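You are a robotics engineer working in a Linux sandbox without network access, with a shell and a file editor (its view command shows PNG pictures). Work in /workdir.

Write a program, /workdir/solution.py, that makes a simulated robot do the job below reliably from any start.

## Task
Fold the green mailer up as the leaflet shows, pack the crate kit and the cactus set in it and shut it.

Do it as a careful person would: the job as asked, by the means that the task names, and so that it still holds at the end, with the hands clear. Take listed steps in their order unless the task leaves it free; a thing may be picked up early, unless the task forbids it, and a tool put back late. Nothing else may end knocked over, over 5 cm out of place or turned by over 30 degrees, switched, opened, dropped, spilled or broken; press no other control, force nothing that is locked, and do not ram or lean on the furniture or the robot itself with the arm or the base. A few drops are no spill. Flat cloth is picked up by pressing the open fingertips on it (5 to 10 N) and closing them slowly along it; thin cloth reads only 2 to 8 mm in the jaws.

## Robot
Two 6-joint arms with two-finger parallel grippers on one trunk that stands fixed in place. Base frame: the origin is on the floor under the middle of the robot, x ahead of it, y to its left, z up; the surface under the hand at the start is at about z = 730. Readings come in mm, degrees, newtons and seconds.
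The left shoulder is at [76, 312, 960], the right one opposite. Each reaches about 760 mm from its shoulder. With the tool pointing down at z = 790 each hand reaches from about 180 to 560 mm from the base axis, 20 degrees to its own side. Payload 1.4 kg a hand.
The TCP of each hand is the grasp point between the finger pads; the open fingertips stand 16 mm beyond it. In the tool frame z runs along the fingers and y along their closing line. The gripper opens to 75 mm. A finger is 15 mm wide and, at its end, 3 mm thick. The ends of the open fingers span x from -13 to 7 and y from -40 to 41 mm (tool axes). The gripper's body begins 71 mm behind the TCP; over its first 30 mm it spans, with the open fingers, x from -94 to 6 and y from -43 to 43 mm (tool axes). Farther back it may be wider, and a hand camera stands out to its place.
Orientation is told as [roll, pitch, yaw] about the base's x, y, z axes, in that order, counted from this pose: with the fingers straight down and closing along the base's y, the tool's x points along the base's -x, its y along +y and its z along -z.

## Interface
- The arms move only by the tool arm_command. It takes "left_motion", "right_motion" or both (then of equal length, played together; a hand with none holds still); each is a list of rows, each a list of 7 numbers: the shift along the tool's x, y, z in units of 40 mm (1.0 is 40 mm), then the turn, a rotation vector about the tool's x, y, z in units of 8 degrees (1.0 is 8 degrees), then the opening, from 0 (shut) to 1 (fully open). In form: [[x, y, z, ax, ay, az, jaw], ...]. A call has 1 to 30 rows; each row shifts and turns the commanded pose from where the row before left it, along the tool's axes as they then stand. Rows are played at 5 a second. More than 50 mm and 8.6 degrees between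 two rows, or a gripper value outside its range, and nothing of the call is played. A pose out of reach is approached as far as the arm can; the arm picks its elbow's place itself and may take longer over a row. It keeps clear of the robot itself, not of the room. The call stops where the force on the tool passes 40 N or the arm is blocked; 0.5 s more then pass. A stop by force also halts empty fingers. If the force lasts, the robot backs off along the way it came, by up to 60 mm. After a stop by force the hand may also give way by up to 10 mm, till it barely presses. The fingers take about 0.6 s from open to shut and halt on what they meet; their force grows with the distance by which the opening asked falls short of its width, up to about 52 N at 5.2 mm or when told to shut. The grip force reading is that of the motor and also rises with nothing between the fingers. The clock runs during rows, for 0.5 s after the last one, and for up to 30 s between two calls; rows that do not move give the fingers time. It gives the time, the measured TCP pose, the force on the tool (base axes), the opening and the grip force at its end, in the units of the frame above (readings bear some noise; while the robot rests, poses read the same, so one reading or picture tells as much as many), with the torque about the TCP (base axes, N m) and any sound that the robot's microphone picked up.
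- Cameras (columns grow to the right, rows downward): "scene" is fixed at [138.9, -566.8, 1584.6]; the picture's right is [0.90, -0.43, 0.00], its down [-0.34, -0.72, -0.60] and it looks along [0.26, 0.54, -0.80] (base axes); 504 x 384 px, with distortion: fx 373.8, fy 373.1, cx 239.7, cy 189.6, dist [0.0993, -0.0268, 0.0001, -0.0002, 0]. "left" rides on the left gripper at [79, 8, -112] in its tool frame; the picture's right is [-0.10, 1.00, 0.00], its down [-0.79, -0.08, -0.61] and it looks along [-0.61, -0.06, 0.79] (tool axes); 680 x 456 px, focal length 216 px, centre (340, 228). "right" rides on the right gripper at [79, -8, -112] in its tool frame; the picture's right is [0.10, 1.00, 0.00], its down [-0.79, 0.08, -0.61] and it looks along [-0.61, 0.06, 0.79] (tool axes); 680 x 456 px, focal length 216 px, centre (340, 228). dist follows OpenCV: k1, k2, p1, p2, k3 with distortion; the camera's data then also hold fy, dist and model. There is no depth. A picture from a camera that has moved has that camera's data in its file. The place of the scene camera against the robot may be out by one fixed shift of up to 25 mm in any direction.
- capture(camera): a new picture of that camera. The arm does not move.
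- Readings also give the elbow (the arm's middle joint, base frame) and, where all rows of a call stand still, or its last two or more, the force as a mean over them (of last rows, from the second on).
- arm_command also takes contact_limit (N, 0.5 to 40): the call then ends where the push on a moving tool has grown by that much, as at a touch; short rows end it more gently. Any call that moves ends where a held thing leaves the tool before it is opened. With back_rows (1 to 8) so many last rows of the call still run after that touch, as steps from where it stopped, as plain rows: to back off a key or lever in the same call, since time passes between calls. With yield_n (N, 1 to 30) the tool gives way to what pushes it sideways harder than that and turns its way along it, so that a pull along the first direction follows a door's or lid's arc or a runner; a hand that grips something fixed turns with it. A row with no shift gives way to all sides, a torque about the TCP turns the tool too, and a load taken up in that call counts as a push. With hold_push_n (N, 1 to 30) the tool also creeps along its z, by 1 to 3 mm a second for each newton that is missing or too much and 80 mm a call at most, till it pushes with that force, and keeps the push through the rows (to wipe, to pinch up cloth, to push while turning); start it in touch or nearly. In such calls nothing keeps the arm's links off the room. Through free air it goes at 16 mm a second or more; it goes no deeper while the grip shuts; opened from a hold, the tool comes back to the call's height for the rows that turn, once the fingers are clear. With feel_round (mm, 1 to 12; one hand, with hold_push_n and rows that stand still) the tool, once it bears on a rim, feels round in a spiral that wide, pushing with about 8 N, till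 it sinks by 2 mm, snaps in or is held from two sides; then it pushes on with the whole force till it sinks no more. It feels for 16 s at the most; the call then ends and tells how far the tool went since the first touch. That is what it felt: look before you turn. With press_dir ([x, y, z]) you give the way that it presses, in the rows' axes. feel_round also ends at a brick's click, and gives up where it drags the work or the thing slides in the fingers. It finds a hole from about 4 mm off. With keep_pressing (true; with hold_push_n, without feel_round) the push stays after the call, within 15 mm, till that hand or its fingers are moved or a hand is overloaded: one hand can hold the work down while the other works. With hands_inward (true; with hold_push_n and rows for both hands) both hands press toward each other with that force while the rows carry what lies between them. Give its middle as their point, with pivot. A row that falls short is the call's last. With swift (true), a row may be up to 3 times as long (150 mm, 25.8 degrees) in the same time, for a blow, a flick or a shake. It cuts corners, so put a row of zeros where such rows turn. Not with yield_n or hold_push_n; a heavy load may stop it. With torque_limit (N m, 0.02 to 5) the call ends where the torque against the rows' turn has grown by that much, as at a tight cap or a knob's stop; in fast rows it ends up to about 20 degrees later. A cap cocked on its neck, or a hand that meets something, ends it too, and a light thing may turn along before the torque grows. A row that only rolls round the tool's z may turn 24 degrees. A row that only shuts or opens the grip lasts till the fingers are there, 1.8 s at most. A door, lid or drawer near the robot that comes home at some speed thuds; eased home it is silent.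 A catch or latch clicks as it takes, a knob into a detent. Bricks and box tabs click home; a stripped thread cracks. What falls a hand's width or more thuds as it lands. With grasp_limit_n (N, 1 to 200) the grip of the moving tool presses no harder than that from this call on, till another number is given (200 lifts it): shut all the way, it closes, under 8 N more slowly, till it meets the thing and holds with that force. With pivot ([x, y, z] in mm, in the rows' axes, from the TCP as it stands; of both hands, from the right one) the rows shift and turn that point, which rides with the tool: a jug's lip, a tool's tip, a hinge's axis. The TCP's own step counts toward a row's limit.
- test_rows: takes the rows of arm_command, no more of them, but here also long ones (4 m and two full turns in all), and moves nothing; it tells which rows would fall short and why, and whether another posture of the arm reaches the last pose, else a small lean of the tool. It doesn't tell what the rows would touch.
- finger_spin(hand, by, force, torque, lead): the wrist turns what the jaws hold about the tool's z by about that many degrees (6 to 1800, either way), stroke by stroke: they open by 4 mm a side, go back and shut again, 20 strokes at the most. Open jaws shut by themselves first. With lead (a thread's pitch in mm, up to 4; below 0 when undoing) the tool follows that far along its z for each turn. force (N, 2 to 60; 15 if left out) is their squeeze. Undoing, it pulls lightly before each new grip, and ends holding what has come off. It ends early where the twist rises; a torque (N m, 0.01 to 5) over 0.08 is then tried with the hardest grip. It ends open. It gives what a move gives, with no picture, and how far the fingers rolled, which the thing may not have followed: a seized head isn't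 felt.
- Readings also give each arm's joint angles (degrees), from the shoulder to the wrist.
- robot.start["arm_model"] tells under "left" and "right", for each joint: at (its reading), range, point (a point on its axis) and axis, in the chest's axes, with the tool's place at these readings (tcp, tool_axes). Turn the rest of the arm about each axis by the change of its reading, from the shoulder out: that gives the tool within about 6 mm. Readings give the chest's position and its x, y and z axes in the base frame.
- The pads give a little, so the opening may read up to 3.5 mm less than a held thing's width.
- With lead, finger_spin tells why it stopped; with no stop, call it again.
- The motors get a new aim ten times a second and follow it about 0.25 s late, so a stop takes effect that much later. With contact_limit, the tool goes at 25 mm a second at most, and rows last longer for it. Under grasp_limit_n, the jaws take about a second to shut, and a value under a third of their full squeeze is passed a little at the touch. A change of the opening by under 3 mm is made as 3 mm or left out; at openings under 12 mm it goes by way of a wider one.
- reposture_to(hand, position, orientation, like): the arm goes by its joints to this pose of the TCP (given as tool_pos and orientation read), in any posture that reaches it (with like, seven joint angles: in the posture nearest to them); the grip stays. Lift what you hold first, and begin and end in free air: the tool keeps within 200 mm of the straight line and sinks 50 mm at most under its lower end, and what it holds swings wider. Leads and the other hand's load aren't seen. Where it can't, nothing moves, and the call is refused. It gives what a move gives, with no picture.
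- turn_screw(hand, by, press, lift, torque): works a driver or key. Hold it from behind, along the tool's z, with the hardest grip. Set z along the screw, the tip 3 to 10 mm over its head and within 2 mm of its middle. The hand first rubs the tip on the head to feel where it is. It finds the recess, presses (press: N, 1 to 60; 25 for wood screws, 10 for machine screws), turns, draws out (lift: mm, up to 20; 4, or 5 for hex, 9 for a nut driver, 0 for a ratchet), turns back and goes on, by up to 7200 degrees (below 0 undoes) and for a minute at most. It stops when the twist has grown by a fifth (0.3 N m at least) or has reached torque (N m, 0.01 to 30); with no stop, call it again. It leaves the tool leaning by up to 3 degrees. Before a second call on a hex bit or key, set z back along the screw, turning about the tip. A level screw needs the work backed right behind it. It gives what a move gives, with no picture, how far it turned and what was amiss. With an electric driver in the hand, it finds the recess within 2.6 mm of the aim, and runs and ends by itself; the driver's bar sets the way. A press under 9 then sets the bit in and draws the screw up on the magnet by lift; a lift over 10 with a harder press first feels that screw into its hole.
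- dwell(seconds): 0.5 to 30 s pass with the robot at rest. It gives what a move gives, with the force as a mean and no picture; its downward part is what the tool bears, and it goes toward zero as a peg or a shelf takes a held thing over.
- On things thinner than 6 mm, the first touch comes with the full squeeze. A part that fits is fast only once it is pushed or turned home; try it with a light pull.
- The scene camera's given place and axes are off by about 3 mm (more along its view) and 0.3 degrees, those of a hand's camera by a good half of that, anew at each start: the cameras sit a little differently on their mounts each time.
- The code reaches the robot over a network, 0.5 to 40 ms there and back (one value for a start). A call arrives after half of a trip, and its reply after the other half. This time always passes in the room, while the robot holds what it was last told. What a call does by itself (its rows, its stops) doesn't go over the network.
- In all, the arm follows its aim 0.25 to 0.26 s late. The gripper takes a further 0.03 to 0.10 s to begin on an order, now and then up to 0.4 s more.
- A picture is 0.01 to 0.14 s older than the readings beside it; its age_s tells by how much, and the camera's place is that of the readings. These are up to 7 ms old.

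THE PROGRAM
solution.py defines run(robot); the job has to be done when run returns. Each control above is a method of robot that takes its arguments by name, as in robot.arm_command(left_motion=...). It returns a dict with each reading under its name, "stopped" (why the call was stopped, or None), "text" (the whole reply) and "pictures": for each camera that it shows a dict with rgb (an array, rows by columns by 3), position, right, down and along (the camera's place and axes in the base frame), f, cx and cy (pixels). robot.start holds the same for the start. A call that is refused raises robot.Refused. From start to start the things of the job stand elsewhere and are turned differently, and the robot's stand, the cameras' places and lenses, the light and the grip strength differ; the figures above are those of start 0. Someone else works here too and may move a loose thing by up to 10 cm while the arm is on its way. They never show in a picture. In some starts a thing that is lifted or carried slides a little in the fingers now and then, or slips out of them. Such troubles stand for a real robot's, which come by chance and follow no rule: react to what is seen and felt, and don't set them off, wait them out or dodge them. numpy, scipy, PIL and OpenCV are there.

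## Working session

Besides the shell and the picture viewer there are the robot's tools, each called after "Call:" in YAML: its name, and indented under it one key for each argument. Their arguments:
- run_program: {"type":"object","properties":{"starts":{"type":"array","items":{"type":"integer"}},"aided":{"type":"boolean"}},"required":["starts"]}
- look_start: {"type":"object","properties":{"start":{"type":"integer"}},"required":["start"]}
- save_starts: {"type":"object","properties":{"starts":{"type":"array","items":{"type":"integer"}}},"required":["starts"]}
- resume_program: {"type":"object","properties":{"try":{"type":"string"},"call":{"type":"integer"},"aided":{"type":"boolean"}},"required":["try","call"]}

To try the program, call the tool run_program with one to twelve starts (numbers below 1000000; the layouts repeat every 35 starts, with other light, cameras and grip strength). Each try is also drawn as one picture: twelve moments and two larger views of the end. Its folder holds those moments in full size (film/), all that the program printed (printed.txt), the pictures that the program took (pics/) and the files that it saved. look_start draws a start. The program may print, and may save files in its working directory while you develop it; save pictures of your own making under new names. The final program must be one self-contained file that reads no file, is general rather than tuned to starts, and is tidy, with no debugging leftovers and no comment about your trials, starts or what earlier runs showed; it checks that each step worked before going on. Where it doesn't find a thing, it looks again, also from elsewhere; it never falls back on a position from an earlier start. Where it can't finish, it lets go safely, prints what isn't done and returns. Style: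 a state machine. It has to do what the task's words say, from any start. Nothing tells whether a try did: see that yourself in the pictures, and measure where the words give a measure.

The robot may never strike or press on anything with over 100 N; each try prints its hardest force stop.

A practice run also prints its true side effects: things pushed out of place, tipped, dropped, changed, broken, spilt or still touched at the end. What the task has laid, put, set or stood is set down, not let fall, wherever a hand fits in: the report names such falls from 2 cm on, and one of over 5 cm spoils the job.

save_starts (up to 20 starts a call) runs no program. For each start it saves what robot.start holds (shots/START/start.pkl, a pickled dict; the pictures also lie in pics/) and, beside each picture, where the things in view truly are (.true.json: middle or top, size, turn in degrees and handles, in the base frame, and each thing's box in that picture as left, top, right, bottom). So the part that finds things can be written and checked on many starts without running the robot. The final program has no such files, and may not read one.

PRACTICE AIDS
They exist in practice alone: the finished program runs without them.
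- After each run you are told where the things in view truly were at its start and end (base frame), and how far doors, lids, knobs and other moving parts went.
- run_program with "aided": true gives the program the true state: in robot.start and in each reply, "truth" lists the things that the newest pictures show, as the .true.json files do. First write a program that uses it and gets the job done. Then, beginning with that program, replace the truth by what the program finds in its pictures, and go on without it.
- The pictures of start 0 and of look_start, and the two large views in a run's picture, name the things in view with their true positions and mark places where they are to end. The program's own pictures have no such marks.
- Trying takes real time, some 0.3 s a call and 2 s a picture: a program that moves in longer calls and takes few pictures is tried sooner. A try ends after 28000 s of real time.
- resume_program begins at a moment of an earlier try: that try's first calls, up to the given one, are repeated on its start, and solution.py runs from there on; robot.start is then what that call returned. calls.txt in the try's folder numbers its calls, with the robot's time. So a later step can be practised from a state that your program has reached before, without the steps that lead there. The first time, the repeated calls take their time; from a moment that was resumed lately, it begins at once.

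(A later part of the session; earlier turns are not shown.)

View /workdir/tmp/a.png

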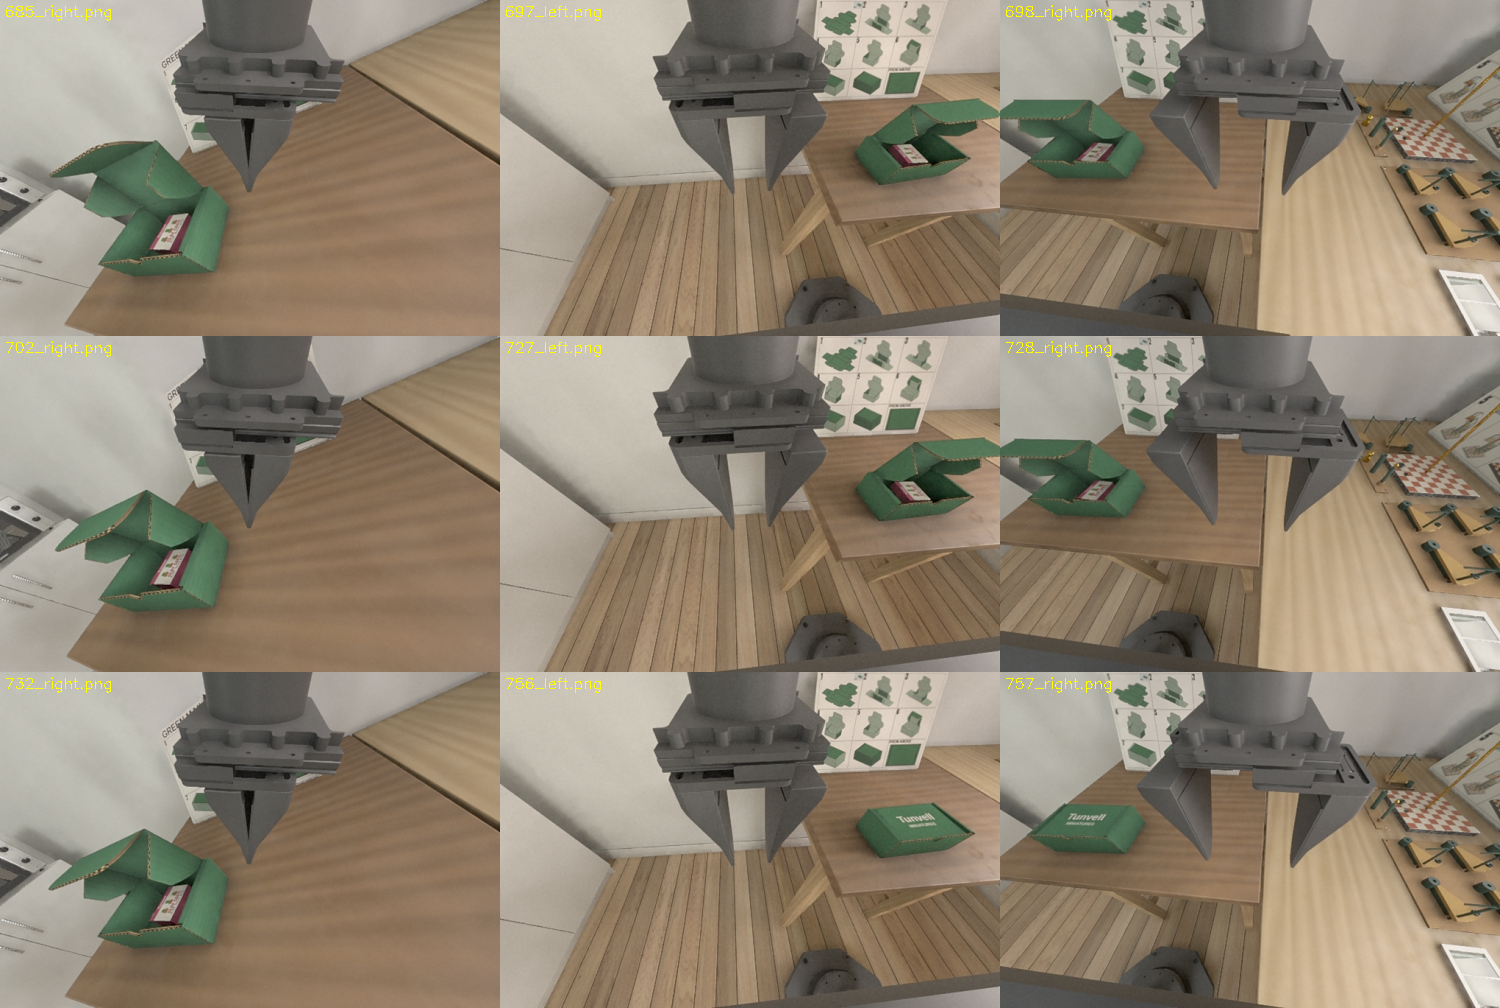

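Call:
run_program:
  starts: [325,360,317,319,324,335,342,346,347]
  aided: true

```text
start 325: the program ran to its end; ended at 233 s after 133 calls; force stops 0; side effects: none; picture: runs/104_start325/film.png
truly, at the start (base frame, mm): green mailer middle [444.0, -80.0, 731.0], turned -71.0 degrees; crate kit middle [647.0, 142.0, 738.0], turned -100.0 degrees; green mailer inside top [447.0, -79.0, 733.0], turned -71.0 degrees; cactus set middle [683.0, -336.0, 738.0], turned -42.0 degrees; green mailer right front ear middle [405.0, -201.0, 731.0], turned to -0.0 degrees (shut 90.0, open 0.0); green mailer front wall middle [371.0, -106.0, 731.0], turned to 0.0 degrees (shut 90.0, open 0.0); green mailer right outer wall middle [480.0, -187.0, 731.0], turned to -0.0 degrees (shut 90.0, open 0.0); green mailer right wall top middle [491.0, -217.0, 731.0], turned to -0.0 degrees (shut 90.0, open 0.0); green mailer right inner wall middle [501.0, -247.0, 731.0], turned to -0.0 degrees (shut 90.0, open 0.0); green mailer left front ear middle [339.0, -10.0, 731.0], turned to -0.0 degrees (shut 90.0, open 0.0); green mailer right back ear middle [548.0, -151.0, 731.0], turned to 0.0 degrees (shut 90.0, open 0.0); green mailer back wall middle [517.0, -55.0, 731.0], turned to -0.0 degrees (shut 90.0, open 0.0); green mailer left outer wall middle [407.0, 26.0, 731.0], turned to -0.0 degrees (shut 90.0, open 0.0); green mailer left wall top middle [396.0, 57.0, 731.0], turned to -0.0 degrees (shut 90.0, open 0.0); green mailer left back ear middle [482.0, 40.0, 731.0], turned to 0.0 degrees (shut 90.0, open 0.0); green mailer right lid wing middle [619.0, -118.0, 731.0], turned to 0.0 degrees (shut 90.0, open 0.0)
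truly, at the end (base frame, mm): green mailer middle [385.0, -14.0, 732.0], turned -93.0 degrees; crate kit middle [650.0, 141.0, 738.0], turned -100.0 degrees; green mailer inside top [389.0, -14.0, 733.0], turned -93.0 degrees; cactus set middle [544.0, -303.0, 738.0], turned -44.0 degrees; green mailer right inner wall middle [377.0, -190.0, 732.0], turned to 0.0 degrees (shut 90.0, open 0.0); green mailer left inner wall middle [393.0, 162.0, 732.0], turned to -0.0 degrees (shut 90.0, open 0.0); green mailer right wall top middle [378.0, -159.0, 732.0], turned to -0.0 degrees (shut 90.0, open 0.0); green mailer left wall top middle [392.0, 131.0, 732.0], turned to 0.1 degrees (shut 90.0, open 0.0); green mailer right front ear middle [305.0, -111.0, 732.0], turned to 0.1 degrees (shut 90.0, open 0.0); green mailer left front ear middle [314.0, 90.0, 732.0], turned to 0.0 degrees (shut 90.0, open 0.0); green mailer right outer wall middle [380.0, -126.0, 732.0], turned to 0.0 degrees (shut 90.0, open 0.0); green mailer left outer wall middle [390.0, 98.0, 732.0], turned to 0.2 degrees (shut 90.0, open 0.0); glazed roof panel middle [218.0, -710.0, 738.0], turned 180.0 degrees; green mailer right back ear middle [456.0, -118.0, 732.0], turned to 0.3 degrees (shut 90.0, open 0.0); green mailer left back ear middle [466.0, 83.0, 732.0], turned to 0.0 degrees (shut 90.0, open 0.0); stair tread middle [371.0, -720.0, 772.0], turned -180.0 degrees
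truly, parts that move: green mailer right front ear turns from 90 (shut) to 0 (open) degrees: -0 at the start, -0 to 0.1 on the way, 0.1 at the end; green mailer front wall turns from 90 (shut) to 0 (open) degrees: 0 at the start, 0 to 0.1 on the way, 0.1 at the end; green mailer right outer wall turns from 90 (shut) to 0 (open) degrees: -0 at the start, -0 to 0.1 on the way, 0 at the end; green mailer right wall top turns from 90 (shut) to 0 (open) degrees: -0 at the start, -0 to -0 on the way, -0 at the end; green mailer right inner wall turns from 90 (shut) to 0 (open) degrees: -0 at the start, -0 to -0 on the way, 0 at the end; green mailer left front ear turns from 90 (shut) to 0 (open) degrees: -0 at the start, -0 to -0 on the way, 0 at the end; green mailer right back ear turns from 90 (shut) to 0 (open) degrees: 0 at the start, 0 to 0.3 on the way, 0.3 at the end; green mailer back wall turns from 90 (shut) to 0 (open) degrees: -0 at the start, -0 to 0.1 on the way, 0.1 at the end
The mailer is packed and shut.

start 360: the program ran to its end; ended at 252 s after 145 calls; force stops 1, the hardest at 40 N; side effects: none; picture: runs/104_start360/film.png
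truly, at the start (base frame, mm): green mailer middle [444.0, -80.0, 731.0], turned -71.0 degrees; crate kit middle [647.0, 142.0, 738.0], turned -100.0 degrees; green mailer inside top [447.0, -79.0, 733.0], turned -71.0 degrees; cactus set middle [683.0, -336.0, 738.0], turned -42.0 degrees; green mailer right front ear middle [405.0, -201.0, 731.0], turned to -0.0 degrees (shut 90.0, open 0.0); green mailer front wall middle [371.0, -106.0, 731.0], turned to 0.0 degrees (shut 90.0, open 0.0); green mailer right outer wall middle [480.0, -187.0, 731.0], turned to -0.0 degrees (shut 90.0, open 0.0); green mailer right wall top middle [491.0, -217.0, 731.0], turned to -0.0 degrees (shut 90.0, open 0.0); green mailer right inner wall middle [501.0, -247.0, 731.0], turned to -0.0 degrees (shut 90.0, open 0.0); green mailer left front ear middle [339.0, -10.0, 731.0], turned to -0.0 degrees (shut 90.0, open 0.0); green mailer right back ear middle [548.0, -151.0, 731.0], turned to 0.0 degrees (shut 90.0, open 0.0); green mailer back wall middle [517.0, -55.0, 731.0], turned to -0.0 degrees (shut 90.0, open 0.0); green mailer left outer wall middle [407.0, 26.0, 731.0], turned to -0.0 degrees (shut 90.0, open 0.0); green mailer left wall top middle [396.0, 57.0, 731.0], turned to -0.0 degrees (shut 90.0, open 0.0); green mailer left back ear middle [482.0, 40.0, 731.0], turned to 0.0 degrees (shut 90.0, open 0.0); green mailer right lid wing middle [619.0, -118.0, 731.0], turned to 0.0 degrees (shut 90.0, open 0.0)
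truly, at the end (base frame, mm): green mailer middle [387.0, -14.0, 732.0], turned -91.0 degrees; crate kit middle [652.0, 141.0, 738.0], turned -100.0 degrees; green mailer inside top [391.0, -14.0, 733.0], turned -91.0 degrees; cactus set middle [542.0, -303.0, 738.0], turned -40.0 degrees; green mailer left inner wall middle [392.0, 162.0, 732.0], turned to -0.0 degrees (shut 90.0, open 0.0); green mailer right inner wall middle [383.0, -191.0, 732.0], turned to 0.0 degrees (shut 90.0, open 0.0); green mailer left wall top middle [391.0, 131.0, 732.0], turned to 0.1 degrees (shut 90.0, open 0.0); green mailer right wall top middle [383.0, -159.0, 732.0], turned to 0.0 degrees (shut 90.0, open 0.0); green mailer right front ear middle [309.0, -113.0, 732.0], turned to 0.2 degrees (shut 90.0, open 0.0); green mailer left front ear middle [314.0, 89.0, 732.0], turned to 0.2 degrees (shut 90.0, open 0.0); green mailer right outer wall middle [384.0, -127.0, 732.0], turned to 0.0 degrees (shut 90.0, open 0.0); green mailer left outer wall middle [390.0, 98.0, 732.0], turned to 0.3 degrees (shut 90.0, open 0.0); glazed roof panel middle [218.0, -710.0, 738.0], turned 180.0 degrees; green mailer left back ear middle [466.0, 85.0, 732.0], turned to 0.4 degrees (shut 90.0, open 0.0); green mailer right back ear middle [461.0, -117.0, 732.0], turned to 0.2 degrees (shut 90.0, open 0.0); stair tread middle [371.0, -720.0, 772.0], turned -180.0 degrees
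truly, parts that move: green mailer right front ear turns from 90 (shut) to 0 (open) degrees: -0 at the start, -0 to 0.2 on the way, 0.2 at the end; green mailer front wall turns from 90 (shut) to 0 (open) degrees: 0 at the start, 0 to 0.1 on the way, 0.1 at the end; green mailer right outer wall turns from 90 (shut) to 0 (open) degrees: -0 at the start, -0 to 0.2 on the way, 0 at the end; green mailer right wall top turns from 90 (shut) to 0 (open) degrees: -0 at the start, -0 to -0 on the way, 0 at the end; green mailer right inner wall turns from 90 (shut) to 0 (open) degrees: -0 at the start, -0 to -0 on the way, 0 at the end; green mailer left front ear turns from 90 (shut) to 0 (open) degrees: -0 at the start, -0 to 0.2 on the way, 0.2 at the end; green mailer right back ear turns from 90 (shut) to 0 (open) degrees: 0 at the start, 0 to 0.2 on the way, 0.2 at the end; green mailer back wall turns from 90 (shut) to 0 (open) degrees: -0 at the start, -0 to 0.1 on the way, 0 at the end
At 129 s, trying to slide the blank into place: a move was cut short: stopped in row 24 (right hand): the force on the tool passed its limit at 40 N (the readings are from after the stop); the commanded pose is now the measured one.
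The mailer is packed and shut.

start 317: the program ran to its end; ended at 222 s after 128 calls; force stops 0; side effects: none; picture: runs/104_start317/film.png
truly, at the start (base frame, mm): green mailer middle [443.0, 26.0, 731.0], turned -115.0 degrees; crate kit middle [622.0, 243.0, 738.0], turned 77.0 degrees; green mailer inside top [446.0, 24.0, 733.0], turned -115.0 degrees; cactus set middle [684.0, -174.0, 738.0], turned -35.0 degrees; glazed roof panel middle [218.0, -560.0, 738.0], turned 180.0 degrees; stair tread middle [371.0, -570.0, 772.0], turned -180.0 degrees; stair tread middle [468.0, -570.0, 772.0], turned -180.0 degrees; stair tread middle [371.0, -662.0, 772.0], turned -180.0 degrees; stair tread middle [468.0, -662.0, 772.0], turned -180.0 degrees; newel post middle [570.0, -542.0, 769.0], turned 180.0 degrees; green mailer right inner wall middle [367.0, -133.0, 731.0], turned to -0.0 degrees (shut 90.0, open 0.0); green mailer left front ear middle [417.0, 150.0, 731.0], turned to -0.0 degrees (shut 90.0, open 0.0); pole sleeve middle [620.0, -542.0, 763.0], turned 180.0 degrees; green mailer right wall top middle [381.0, -105.0, 731.0], turned to -0.0 degrees (shut 90.0, open 0.0)
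truly, at the end (base frame, mm): green mailer middle [382.0, 4.0, 732.0], turned -90.0 degrees; crate kit middle [549.0, 242.0, 738.0], turned 85.0 degrees; green mailer inside top [386.0, 4.0, 733.0], turned -90.0 degrees; cactus set middle [539.0, -184.0, 738.0], turned -39.0 degrees; glazed roof panel middle [218.0, -560.0, 738.0], turned 180.0 degrees; stair tread middle [371.0, -570.0, 772.0], turned -180.0 degrees; green mailer right inner wall middle [381.0, -173.0, 732.0], turned to -0.0 degrees (shut 90.0, open 0.0); green mailer left inner wall middle [383.0, 180.0, 732.0], turned to 0.0 degrees (shut 90.0, open 0.0); stair tread middle [468.0, -570.0, 772.0], turned -180.0 degrees; green mailer left wall top middle [383.0, 149.0, 732.0], turned to -0.1 degrees (shut 90.0, open 0.0); green mailer right wall top middle [381.0, -141.0, 732.0], turned to 0.1 degrees (shut 90.0, open 0.0); green mailer left front ear middle [307.0, 105.0, 732.0], turned to 0.0 degrees (shut 90.0, open 0.0); green mailer right front ear middle [305.0, -97.0, 732.0], turned to 0.0 degrees (shut 90.0, open 0.0); green mailer left outer wall middle [383.0, 116.0, 732.0], turned to 0.2 degrees (shut 90.0, open 0.0); stair tread middle [371.0, -662.0, 772.0], turned -180.0 degrees; green mailer right outer wall middle [381.0, -109.0, 732.0], turned to 0.0 degrees (shut 90.0, open 0.0)
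truly, parts that move: green mailer right inner wall turns from 90 (shut) to 0 (open) degrees: -0 at the start, -0 to -0 on the way, -0 at the end; green mailer left front ear turns from 90 (shut) to 0 (open) degrees: -0 at the start, -0 to -0 on the way, 0 at the end; green mailer right wall top turns from 90 (shut) to 0 (open) degrees: -0 at the start, -0 to 0.1 on the way, 0.1 at the end; green mailer left inner wall turns from 90 (shut) to 0 (open) degrees: -0 at the start, -0 to 0.1 on the way, 0 at the end; green mailer left wall top turns from 90 (shut) to 0 (open) degrees: -0 at the start, -0.1 to -0 on the way, -0.1 at the end; green mailer right outer wall turns from 90 (shut) to 0 (open) degrees: -0 at the start, -0 to 0.1 on the way, 0 at the end; green mailer left outer wall turns from 90 (shut) to 0 (open) degrees: -0 at the start, -0 to 0.2 on the way, 0.2 at the end; green mailer front wall turns from 90 (shut) to 0 (open) degrees: 0 at the start, 0 to 0.2 on the way, 0.2 at the end
The mailer is packed and shut.

start 319: the program ran to its end; ended at 239 s after 133 calls; force stops 0; side effects: none; picture: runs/104_start319/film.png
truly, at the start (base frame, mm): green mailer middle [452.0, -44.0, 731.0], turned -61.0 degrees; crate kit middle [653.0, 164.0, 738.0], turned 130.0 degrees; green mailer inside top [455.0, -42.0, 733.0], turned -61.0 degrees; cactus set middle [657.0, -172.0, 738.0], turned 145.0 degrees; green mailer right front ear middle [434.0, -169.0, 731.0], turned to -0.0 degrees (shut 90.0, open 0.0); green mailer front wall middle [384.0, -81.0, 731.0], turned to 0.0 degrees (shut 90.0, open 0.0); green mailer right outer wall middle [506.0, -142.0, 731.0], turned to -0.0 degrees (shut 90.0, open 0.0); green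 mailer right wall top middle [522.0, -170.0, 731.0], turned to -0.0 degrees (shut 90.0, open 0.0); green mailer right inner wall middle [537.0, -198.0, 731.0], turned to -0.0 degrees (shut 90.0, open 0.0); green mailer left front ear middle [336.0, 8.0, 731.0], turned to -0.0 degrees (shut 90.0, open 0.0); green mailer right back ear middle [567.0, -95.0, 731.0], turned to 0.0 degrees (shut 90.0, open 0.0); green mailer left outer wall middle [397.0, 55.0, 731.0], turned to -0.0 degrees (shut 90.0, open 0.0); green mailer back wall middle [520.0, -6.0, 731.0], turned to -0.0 degrees (shut 90.0, open 0.0); green mailer left wall top middle [381.0, 83.0, 731.0], turned to -0.0 degrees (shut 90.0, open 0.0); green mailer left back ear middle [469.0, 81.0, 731.0], turned to 0.0 degrees (shut 90.0, open 0.0); green mailer left inner wall middle [366.0, 110.0, 731.0], turned to -0.0 degrees (shut 90.0, open 0.0)
truly, at the end (base frame, mm): green mailer middle [355.0, -31.0, 732.0], turned -79.0 degrees; crate kit middle [508.0, 163.0, 738.0], turned 124.0 degrees; green mailer inside top [359.0, -31.0, 733.0], turned -79.0 degrees; cactus set middle [520.0, -261.0, 738.0], turned 142.0 degrees; green mailer right inner wall middle [388.0, -205.0, 732.0], turned to 0.0 degrees (shut 90.0, open 0.0); green mailer right wall top middle [382.0, -174.0, 732.0], turned to -0.1 degrees (shut 90.0, open 0.0); green mailer right front ear middle [300.0, -145.0, 732.0], turned to 0.4 degrees (shut 90.0, open 0.0); green mailer left inner wall middle [321.0, 142.0, 732.0], turned to -0.0 degrees (shut 90.0, open 0.0); green mailer right outer wall middle [376.0, -142.0, 732.0], turned to 0.0 degrees (shut 90.0, open 0.0); green mailer left wall top middle [327.0, 111.0, 732.0],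 turned to 0.0 degrees (shut 90.0, open 0.0); glazed roof panel middle [218.0, -660.0, 738.0], turned 180.0 degrees; stair tread middle [371.0, -670.0, 772.0], turned -180.0 degrees; green mailer right back ear middle [449.0, -116.0, 732.0], turned to 0.3 degrees (shut 90.0, open 0.0); green mailer left outer wall middle [334.0, 79.0, 732.0], turned to 0.0 degrees (shut 90.0, open 0.0); green mailer front wall middle [279.0, -46.0, 732.0], turned to 0.1 degrees (shut 90.0, open 0.0); green mailer left front ear middle [261.0, 53.0, 732.0], turned to 0.0 degrees (shut 90.0, open 0.0)
truly, parts that move: green mailer right front ear turns from 90 (shut) to 0 (open) degrees: -0 at the start, -0 to 0.4 on the way, 0.4 at the end; green mailer front wall turns from 90 (shut) to 0 (open) degrees: 0 at the start, 0 to 0.1 on the way, 0.1 at the end; green mailer right outer wall turns from 90 (shut) to 0 (open) degrees: -0 at the start, -0 to 0.1 on the way, 0 at the end; green mailer right wall top turns from 90 (shut) to 0 (open) degrees: -0 at the start, -0.1 to -0 on the way, -0.1 at the end; green mailer right inner wall turns from 90 (shut) to 0 (open) degrees: -0 at the start, -0 to 0.1 on the way, 0 at the end; green mailer left front ear turns from 90 (shut) to 0 (open) degrees: -0 at the start, -0 to -0 on the way, 0 at the end; green mailer right back ear turns from 90 (shut) to 0 (open) degrees: 0 at the start, 0 to 0.3 on the way, 0.3 at the end; green mailer left outer wall turns from 90 (shut) to 0 (open) degrees: -0 at the start, -0 to 0.2 on the way, 0 at the end
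The mailer is packed and shut.

start 324: the program ran to its end; ended at 250 s after 141 calls; force stops 0; side effects: none; picture: runs/104_start324/film.png
truly, at the start (base frame, mm): green mailer middle [449.0, -135.0, 731.0], turned -58.0 degrees; crate kit middle [593.0, 117.0, 738.0], turned -174.0 degrees; green mailer inside top [453.0, -132.0, 733.0], turned -58.0 degrees; cactus set middle [641.0, -234.0, 738.0], turned -157.0 degrees; green mailer front wall middle [384.0, -175.0, 731.0], turned to 0.0 degrees (shut 90.0, open 0.0); green mailer right front ear middle [438.0, -260.0, 731.0], turned to -0.0 degrees (shut 90.0, open 0.0); green mailer left front ear middle [332.0, -89.0, 731.0], turned to -0.0 degrees (shut 90.0, open 0.0); green mailer right outer wall middle [509.0, -230.0, 731.0], turned to -0.0 degrees (shut 90.0, open 0.0); green mailer right wall top middle [526.0, -258.0, 731.0], turned to -0.0 degrees (shut 90.0, open 0.0); green mailer left outer wall middle [390.0, -39.0, 731.0], turned to -0.0 degrees (shut 90.0, open 0.0); green mailer right inner wall middle [542.0, -285.0, 731.0], turned to -0.0 degrees (shut 90.0, open 0.0); green mailer left wall top middle [373.0, -11.0, 731.0], turned to -0.0 degrees (shut 90.0, open 0.0); green mailer back wall middle [515.0, -94.0, 731.0], turned to -0.0 degrees (shut 90.0, open 0.0); green mailer right back ear middle [567.0, -180.0, 731.0], turned to 0.0 degrees (shut 90.0, open 0.0); green mailer left inner wall middle [357.0, 15.0, 731.0], turned to -0.0 degrees (shut 90.0, open 0.0); green mailer left back ear middle [461.0, -9.0, 731.0], turned to 0.0 degrees (shut 90.0, open 0.0)
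truly, at the end (base frame, mm): green mailer middle [383.0, 0.0, 732.0], turned -89.0 degrees; crate kit middle [517.0, 168.0, 738.0], turned -178.0 degrees; green mailer inside top [387.0, 0.0, 733.0], turned -89.0 degrees; cactus set middle [588.0, -235.0, 738.0], turned -156.0 degrees; green mailer right inner wall middle [386.0, -176.0, 732.0], turned to -0.0 degrees (shut 90.0, open 0.0); green mailer left inner wall middle [381.0, 176.0, 732.0], turned to -0.0 degrees (shut 90.0, open 0.0); green mailer right wall top middle [386.0, -145.0, 732.0], turned to -0.0 degrees (shut 90.0, open 0.0); green mailer left wall top middle [381.0, 145.0, 732.0], turned to 0.1 degrees (shut 90.0, open 0.0); green mailer right front ear middle [309.0, -102.0, 732.0], turned to 0.0 degrees (shut 90.0, open 0.0); green mailer left front ear middle [306.0, 100.0, 732.0], turned to 0.0 degrees (shut 90.0, open 0.0); green mailer right outer wall middle [385.0, -112.0, 732.0], turned to 0.1 degrees (shut 90.0, open 0.0); stair tread middle [321.0, -670.0, 772.0], turned -180.0 degrees; green mailer left outer wall middle [382.0, 113.0, 732.0], turned to 0.1 degrees (shut 90.0, open 0.0); glazed roof panel middle [168.0, -660.0, 738.0], turned 180.0 degrees; stair tread middle [418.0, -670.0, 772.0], turned -180.0 degrees; green mailer right back ear middle [461.0, -100.0, 732.0], turned to 0.0 degrees (shut 90.0, open 0.0)
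truly, parts that move: green mailer front wall turns from 90 (shut) to 0 (open) degrees: 0 at the start, 0 to 0.2 on the way, 0.2 at the end; green mailer right front ear turns from 90 (shut) to 0 (open) degrees: -0 at the start, -0 to -0 on the way, 0 at the end; green mailer left front ear turns from 90 (shut) to 0 (open) degrees: -0 at the start, -0 to -0 on the way, 0 at the end; green mailer right outer wall turns from 90 (shut) to 0 (open) degrees: -0 at the start, -0 to 0.1 on the way, 0.1 at the end; green mailer right wall top turns from 90 (shut) to 0 (open) degrees: -0 at the start, -0 to -0 on the way, -0 at the end; green mailer left outer wall turns from 90 (shut) to 0 (open) degrees: -0 at the start, -0 to 0.1 on the way, 0.1 at the end; green mailer right inner wall turns from 90 (shut) to 0 (open) degrees: -0 at the start, -0 to -0 on the way, -0 at the end; green mailer left wall top turns from 90 (shut) to 0 (open) degrees: -0 at the start, -0 to 0.1 on the way, 0.1 at the end
The mailer is packed and shut.

start 335: the program ran to its end; ended at 211 s after 118 calls; force stops 0; side effects: none; picture: runs/104_start335/film.png
truly, at the start (base frame, mm): green mailer middle [442.0, 99.0, 731.0], turned -106.0 degrees; crate kit middle [644.0, 243.0, 738.0], turned 33.0 degrees; green mailer inside top [446.0, 97.0, 733.0], turned -106.0 degrees; cactus set middle [553.0, -125.0, 738.0], turned -32.0 degrees; stair tread middle [371.0, -570.0, 772.0], turned -180.0 degrees; stair tread middle [468.0, -570.0, 772.0], turned -180.0 degrees; green mailer left front ear middle [398.0, 217.0, 731.0], turned to -0.0 degrees (shut 90.0, open 0.0); glazed roof panel middle [218.0, -560.0, 738.0], turned 180.0 degrees; stair tread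 middle [371.0, -662.0, 772.0], turned -180.0 degrees; green mailer left wall top middle [483.0, 237.0, 731.0], turned to -0.0 degrees (shut 90.0, open 0.0); newel post middle [570.0, -542.0, 769.0], turned 180.0 degrees; green mailer left outer wall middle [474.0, 206.0, 731.0], turned to -0.0 degrees (shut 90.0, open 0.0); green mailer left inner wall middle [492.0, 268.0, 731.0], turned to -0.0 degrees (shut 90.0, open 0.0); green mailer front wall middle [368.0, 120.0, 731.0], turned to 0.0 degrees (shut 90.0, open 0.0); stair tread middle [468.0, -662.0, 772.0], turned -180.0 degrees; pole sleeve middle [620.0, -542.0, 763.0], turned 180.0 degrees
truly, at the end (base frame, mm): green mailer middle [392.0, 24.0, 732.0], turned -86.0 degrees; crate kit middle [479.0, 236.0, 738.0], turned 47.0 degrees; green mailer inside top [396.0, 24.0, 733.0], turned -86.0 degrees; cactus set middle [551.0, -135.0, 738.0], turned -18.0 degrees; stair tread middle [371.0, -570.0, 772.0], turned -180.0 degrees; glazed roof panel middle [218.0, -560.0, 738.0], turned 180.0 degrees; green mailer right inner wall middle [404.0, -152.0, 732.0], turned to -0.0 degrees (shut 90.0, open 0.0); green mailer left inner wall middle [381.0, 200.0, 732.0], turned to 0.0 degrees (shut 90.0, open 0.0); stair tread middle [468.0, -570.0, 772.0], turned -180.0 degrees; green mailer right wall top middle [402.0, -121.0, 732.0], turned to 0.3 degrees (shut 90.0, open 0.0); green mailer left wall top middle [383.0, 168.0, 732.0], turned to -0.0 degrees (shut 90.0, open 0.0); green mailer right front ear middle [323.0, -82.0, 732.0], turned to 0.3 degrees (shut 90.0, open 0.0); green mailer left front ear middle [310.0, 120.0, 732.0], turned to 0.2 degrees (shut 90.0, open 0.0); green mailer right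 outer wall middle [400.0, -88.0, 732.0], turned to 0.0 degrees (shut 90.0, open 0.0); green mailer left outer wall middle [385.0, 136.0, 732.0], turned to 0.2 degrees (shut 90.0, open 0.0); stair tread middle [371.0, -662.0, 772.0], turned -180.0 degrees
truly, parts that move: green mailer left front ear turns from 90 (shut) to 0 (open) degrees: -0 at the start, -0 to 0.2 on the way, 0.2 at the end; green mailer left wall top turns from 90 (shut) to 0 (open) degrees: -0 at the start, -0 to 0.1 on the way, -0 at the end; green mailer left outer wall turns from 90 (shut) to 0 (open) degrees: -0 at the start, -0 to 0.2 on the way, 0.2 at the end; green mailer left inner wall turns from 90 (shut) to 0 (open) degrees: -0 at the start, -0 to -0 on the way, 0 at the end; green mailer front wall turns from 90 (shut) to 0 (open) degrees: 0 at the start, 0 to 0.2 on the way, 0.2 at the end; green mailer right inner wall turns from 90 (shut) to 0 (open) degrees: -0 at the start, -0 to -0 on the way, -0 at the end; green mailer left back ear turns from 90 (shut) to 0 (open) degrees: 0 at the start, 0 to 0 on the way, 0 at the end; green mailer back wall turns from 90 (shut) to 0 (open) degrees: -0 at the start, -0 to 0.1 on the way, 0 at the end
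The mailer is packed and shut.

start 342: the program ran to its end; ended at 308 s after 180 calls; force stops 0; side effects: none; picture: runs/104_start342/film.png
truly, at the start (base frame, mm): green mailer middle [484.0, -73.0, 731.0], turned -99.0 degrees; crate kit middle [679.0, 102.0, 738.0], turned -72.0 degrees; green mailer inside top [488.0, -74.0, 733.0], turned -99.0 degrees; cactus set middle [666.0, -272.0, 738.0], turned 115.0 degrees; glazed roof panel middle [218.0, -660.0, 738.0], turned 180.0 degrees; stair tread middle [371.0, -670.0, 772.0], turned -180.0 degrees; stair tread middle [468.0, -670.0, 772.0], turned -180.0 degrees; stair tread middle [371.0, -762.0, 772.0], turned -180.0 degrees; green mailer right inner wall middle [456.0, -247.0, 731.0], turned to -0.0 degrees (shut 90.0, open 0.0); green mailer right wall top middle [461.0, -216.0, 731.0], turned to -0.0 degrees (shut 90.0, open 0.0); newel post middle [570.0, -642.0, 769.0], turned 180.0 degrees; stair tread middle [468.0, -762.0, 772.0], turned -180.0 degrees; green mailer right front ear middle [393.0, -161.0, 731.0], turned to -0.0 degrees (shut 90.0, open 0.0); green mailer right outer wall middle [466.0, -184.0, 731.0], turned to -0.0 degrees (shut 90.0, open 0.0)
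truly, at the end (base frame, mm): green mailer middle [407.0, 4.0, 732.0], turned -91.0 degrees; crate kit middle [679.0, 101.0, 738.0], turned -72.0 degrees; green mailer inside top [411.0, 4.0, 733.0], turned -91.0 degrees; cactus set middle [640.0, -273.0, 738.0], turned 111.0 degrees; green mailer right inner wall middle [405.0, -172.0, 732.0], turned to -0.0 degrees (shut 90.0, open 0.0); green mailer left inner wall middle [409.0, 181.0, 732.0], turned to 0.0 degrees (shut 90.0, open 0.0); green mailer right wall top middle [405.0, -141.0, 732.0], turned to 0.1 degrees (shut 90.0, open 0.0); green mailer left wall top middle [409.0, 149.0, 732.0], turned to 0.0 degrees (shut 90.0, open 0.0); green mailer right front ear middle [330.0, -96.0, 732.0], turned to 0.0 degrees (shut 90.0, open 0.0); green mailer left front ear middle [332.0, 106.0, 732.0], turned to 0.2 degrees (shut 90.0, open 0.0); green mailer right outer wall middle [405.0, -108.0, 732.0], turned to 0.0 degrees (shut 90.0, open 0.0); glazed roof panel middle [218.0, -660.0, 738.0], turned 180.0 degrees; stair tread middle [371.0, -670.0, 772.0], turned -180.0 degrees; green mailer left outer wall middle [408.0, 117.0, 732.0], turned to -0.0 degrees (shut 90.0, open 0.0); stair tread middle [468.0, -670.0, 772.0], turned -180.0 degrees; green mailer right back ear middle [482.0, -98.0, 732.0], turned to 0.0 degrees (shut 90.0, open 0.0)
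truly, parts that move: green mailer right inner wall turns from 90 (shut) to 0 (open) degrees: -0 at the start, -0 to -0 on the way, -0 at the end; green mailer right wall top turns from 90 (shut) to 0 (open) degrees: -0 at the start, -0 to 0.1 on the way, 0.1 at the end; green mailer right front ear turns from 90 (shut) to 0 (open) degrees: -0 at the start, -0 to -0 on the way, 0 at the end; green mailer right outer wall turns from 90 (shut) to 0 (open) degrees: -0 at the start, -0 to 0.1 on the way, 0 at the end; green mailer right back ear turns from 90 (shut) to 0 (open) degrees: 0 at the start, 0 to 0 on the way, 0 at the end; green mailer front wall turns from 90 (shut) to 0 (open) degrees: 0 at the start, 0 to 0.2 on the way, 0.2 at the end; green mailer left inner wall turns from 90 (shut) to 0 (open) degrees: -0 at the start, -0 to -0 on the way, 0 at the end; green mailer left front ear turns from 90 (shut) to 0 (open) degrees: -0 at the start, -0 to 0.2 on the way, 0.2 at the end
The mailer is packed and shut.

start 346: the program ran to its end; ended at 269 s after 153 calls; force stops 0; side effects: none; picture: runs/104_start346/film.png
truly, at the start (base frame, mm): green mailer middle [473.0, 62.0, 731.0], turned -75.0 degrees; crate kit middle [626.0, 297.0, 738.0], turned 90.0 degrees; green mailer inside top [477.0, 63.0, 733.0], turned -75.0 degrees; cactus set middle [695.0, -102.0, 738.0], turned 46.0 degrees; green mailer right front ear middle [425.0, -55.0, 731.0], turned to -0.0 degrees (shut 90.0, open 0.0); green mailer left inner wall middle [427.0, 233.0, 731.0], turned to -0.0 degrees (shut 90.0, open 0.0); green mailer left wall top middle [436.0, 202.0, 731.0], turned to -0.0 degrees (shut 90.0, open 0.0); green mailer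 front wall middle [398.0, 43.0, 731.0], turned to 0.0 degrees (shut 90.0, open 0.0); green mailer left front ear middle [373.0, 140.0, 731.0], turned to -0.0 degrees (shut 90.0, open 0.0); green mailer left outer wall middle [444.0, 171.0, 731.0], turned to -0.0 degrees (shut 90.0, open 0.0); green mailer right outer wall middle [502.0, -46.0, 731.0], turned to -0.0 degrees (shut 90.0, open 0.0); green mailer right wall top middle [510.0, -78.0, 731.0], turned to -0.0 degrees (shut 90.0, open 0.0); green mailer right inner wall middle [518.0, -108.0, 731.0], turned to -0.0 degrees (shut 90.0, open 0.0); green mailer left back ear middle [520.0, 179.0, 731.0], turned to 0.0 degrees (shut 90.0, open 0.0); green mailer right back ear middle [572.0, -16.0, 731.0], turned to 0.0 degrees (shut 90.0, open 0.0); green mailer left lid wing middle [597.0, 191.0, 731.0], turned to 0.0 degrees (shut 90.0, open 0.0)
truly, at the end (base frame, mm): green mailer middle [391.0, 7.0, 732.0], turned -90.0 degrees; crate kit middle [513.0, 271.0, 738.0], turned 90.0 degrees; green mailer inside top [395.0, 7.0, 733.0], turned -90.0 degrees; cactus set middle [533.0, -158.0, 738.0], turned 49.0 degrees; glazed roof panel middle [218.0, -510.0, 738.0], turned 180.0 degrees; stair tread middle [371.0, -520.0, 772.0], turned -180.0 degrees; stair tread middle [468.0, -520.0, 772.0], turned -180.0 degrees; green mailer left inner wall middle [392.0, 184.0, 732.0], turned to -0.0 degrees (shut 90.0, open 0.0); green mailer right inner wall middle [390.0, -169.0, 731.0], turned to 0.0 degrees (shut 90.0, open 0.0); stair tread middle [371.0, -612.0, 772.0], turned -180.0 degrees; green mailer left wall top middle [392.0, 152.0, 732.0], turned to 0.1 degrees (shut 90.0, open 0.0); green mailer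 right wall top middle [390.0, -137.0, 732.0], turned to -0.1 degrees (shut 90.0, open 0.0); green mailer left front ear middle [315.0, 109.0, 732.0], turned to 0.0 degrees (shut 90.0, open 0.0); green mailer right front ear middle [315.0, -93.0, 732.0], turned to 0.2 degrees (shut 90.0, open 0.0); green mailer left outer wall middle [392.0, 120.0, 731.0], turned to 0.0 degrees (shut 90.0, open 0.0); stair tread middle [468.0, -612.0, 772.0], turned -180.0 degrees
truly, parts that move: green mailer right front ear turns from 90 (shut) to 0 (open) degrees: -0 at the start, -0 to 0.2 on the way, 0.2 at the end; green mailer left inner wall turns from 90 (shut) to 0 (open) degrees: -0 at the start, -0 to -0 on the way, -0 at the end; green mailer left wall top turns from 90 (shut) to 0 (open) degrees: -0 at the start, -0 to 0.2 on the way, 0.1 at the end; green mailer front wall turns from 90 (shut) to 0 (open) degrees: 0 at the start, 0 to 0.2 on the way, 0.2 at the end; green mailer left front ear turns from 90 (shut) to 0 (open) degrees: -0 at the start, -0 to -0 on the way, 0 at the end; green mailer left outer wall turns from 90 (shut) to 0 (open) degrees: -0 at the start, -0 to 0.2 on the way, 0 at the end; green mailer right outer wall turns from 90 (shut) to 0 (open) degrees: -0 at the start, -0 to 0.2 on the way, 0 at the end; green mailer right wall top turns from 90 (shut) to 0 (open) degrees: -0 at the start, -0.1 to 0.1 on the way, -0.1 at the end
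The mailer is packed and shut.

start 347: the program ran to its end; ended at 220 s after 124 calls; force stops 0; side effects: none; picture: runs/104_start347/film.png
truly, at the start (base frame, mm): green mailer middle [409.0, -1.0, 731.0], turned -105.0 degrees; crate kit middle [604.0, 239.0, 738.0], turned -54.0 degrees; green mailer inside top [412.0, -2.0, 733.0], turned -105.0 degrees; cactus set middle [657.0, -204.0, 738.0], turned -27.0 degrees; green mailer right front ear middle [310.0, -80.0, 731.0], turned to -0.0 degrees (shut 90.0, open 0.0); green mailer right wall top middle [372.0, -141.0, 731.0], turned to -0.0 degrees (shut 90.0, open 0.0); green mailer right inner wall middle [364.0, -172.0, 731.0], turned to -0.0 degrees (shut 90.0, open 0.0); green mailer right outer wall middle [380.0, -110.0, 731.0], turned to -0.0 degrees (shut 90.0, open 0.0); green mailer front wall middle [334.0, 18.0, 731.0], turned to 0.0 degrees (shut 90.0, open 0.0); green mailer right back ear middle [457.0, -118.0, 731.0], turned to 0.0 degrees (shut 90.0, open 0.0); green mailer back wall middle [484.0, -20.0, 731.0], turned to -0.0 degrees (shut 90.0, open 0.0); green mailer right lid wing middle [534.0, -129.0, 731.0], turned to 0.0 degrees (shut 90.0, open 0.0); green mailer left front ear middle [360.0, 116.0, 731.0], turned to -0.0 degrees (shut 90.0, open 0.0); green mailer lid middle [557.0, -39.0, 731.0], turned to -0.0 degrees (shut 90.0, open 0.0); green mailer left outer wall middle [437.0, 108.0, 731.0], turned to -0.0 degrees (shut 90.0, open 0.0); green mailer left back ear middle [507.0, 78.0, 731.0], turned to 0.0 degrees (shut 90.0, open 0.0)
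truly, at the end (base frame, mm): green mailer middle [351.0, 0.0, 732.0], turned -90.0 degrees; crate kit middle [528.0, 237.0, 738.0], turned -78.0 degrees; green mailer inside top [355.0, 0.0, 733.0], turned -90.0 degrees; cactus set middle [508.0, -215.0, 738.0], turned -36.0 degrees; stair tread middle [321.0, -570.0, 772.0], turned -180.0 degrees; glazed roof panel middle [168.0, -560.0, 738.0], turned 180.0 degrees; green mailer left inner wall middle [351.0, 177.0, 732.0], turned to 0.0 degrees (shut 90.0, open 0.0); green mailer right inner wall middle [352.0, -176.0, 732.0], turned to 0.1 degrees (shut 90.0, open 0.0); stair tread middle [418.0, -570.0, 772.0], turned -180.0 degrees; green mailer left wall top middle [351.0, 145.0, 732.0], turned to -0.0 degrees (shut 90.0, open 0.0); green mailer right wall top middle [352.0, -144.0, 732.0], turned to 0.2 degrees (shut 90.0, open 0.0); stair tread middle [321.0, -662.0, 772.0], turned -180.0 degrees; green mailer left front ear middle [275.0, 101.0, 732.0], turned to 0.0 degrees (shut 90.0, open 0.0); green mailer left outer wall middle [351.0, 113.0, 732.0], turned to -0.0 degrees (shut 90.0, open 0.0); green mailer right front ear middle [275.0, -101.0, 732.0], turned to 0.0 degrees (shut 90.0, open 0.0); green mailer right outer wall middle [351.0, -112.0, 732.0], turned to 0.0 degrees (shut 90.0, open 0.0)
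truly, parts that move: green mailer right front ear turns from 90 (shut) to 0 (open) degrees: -0 at the start, -0 to -0 on the way, 0 at the end; green mailer right wall top turns from 90 (shut) to 0 (open) degrees: -0 at the start, -0 to 0.2 on the way, 0.2 at the end; green mailer right inner wall turns from 90 (shut) to 0 (open) degrees: -0 at the start, -0 to 0.1 on the way, 0.1 at the end; green mailer right outer wall turns from 90 (shut) to 0 (open) degrees: -0 at the start, -0 to -0 on the way, 0 at the end; green mailer front wall turns from 90 (shut) to 0 (open) degrees: 0 at the start, 0 to 0.2 on the way, 0.2 at the end; green mailer right back ear turns from 90 (shut) to 0 (open) degrees: 0 at the start, 0 to 0.1 on the way, 0.1 at the end; green mailer back wall turns from 90 (shut) to 0 (open) degrees: -0 at the start, -0 to 0.1 on the way, 0 at the end; green mailer right lid wing turns from 90 (shut) to 0 (open) degrees: 0 at the start, 0 to 0.1 on the way, 0.1 at the end
The mailer is packed and shut.
```

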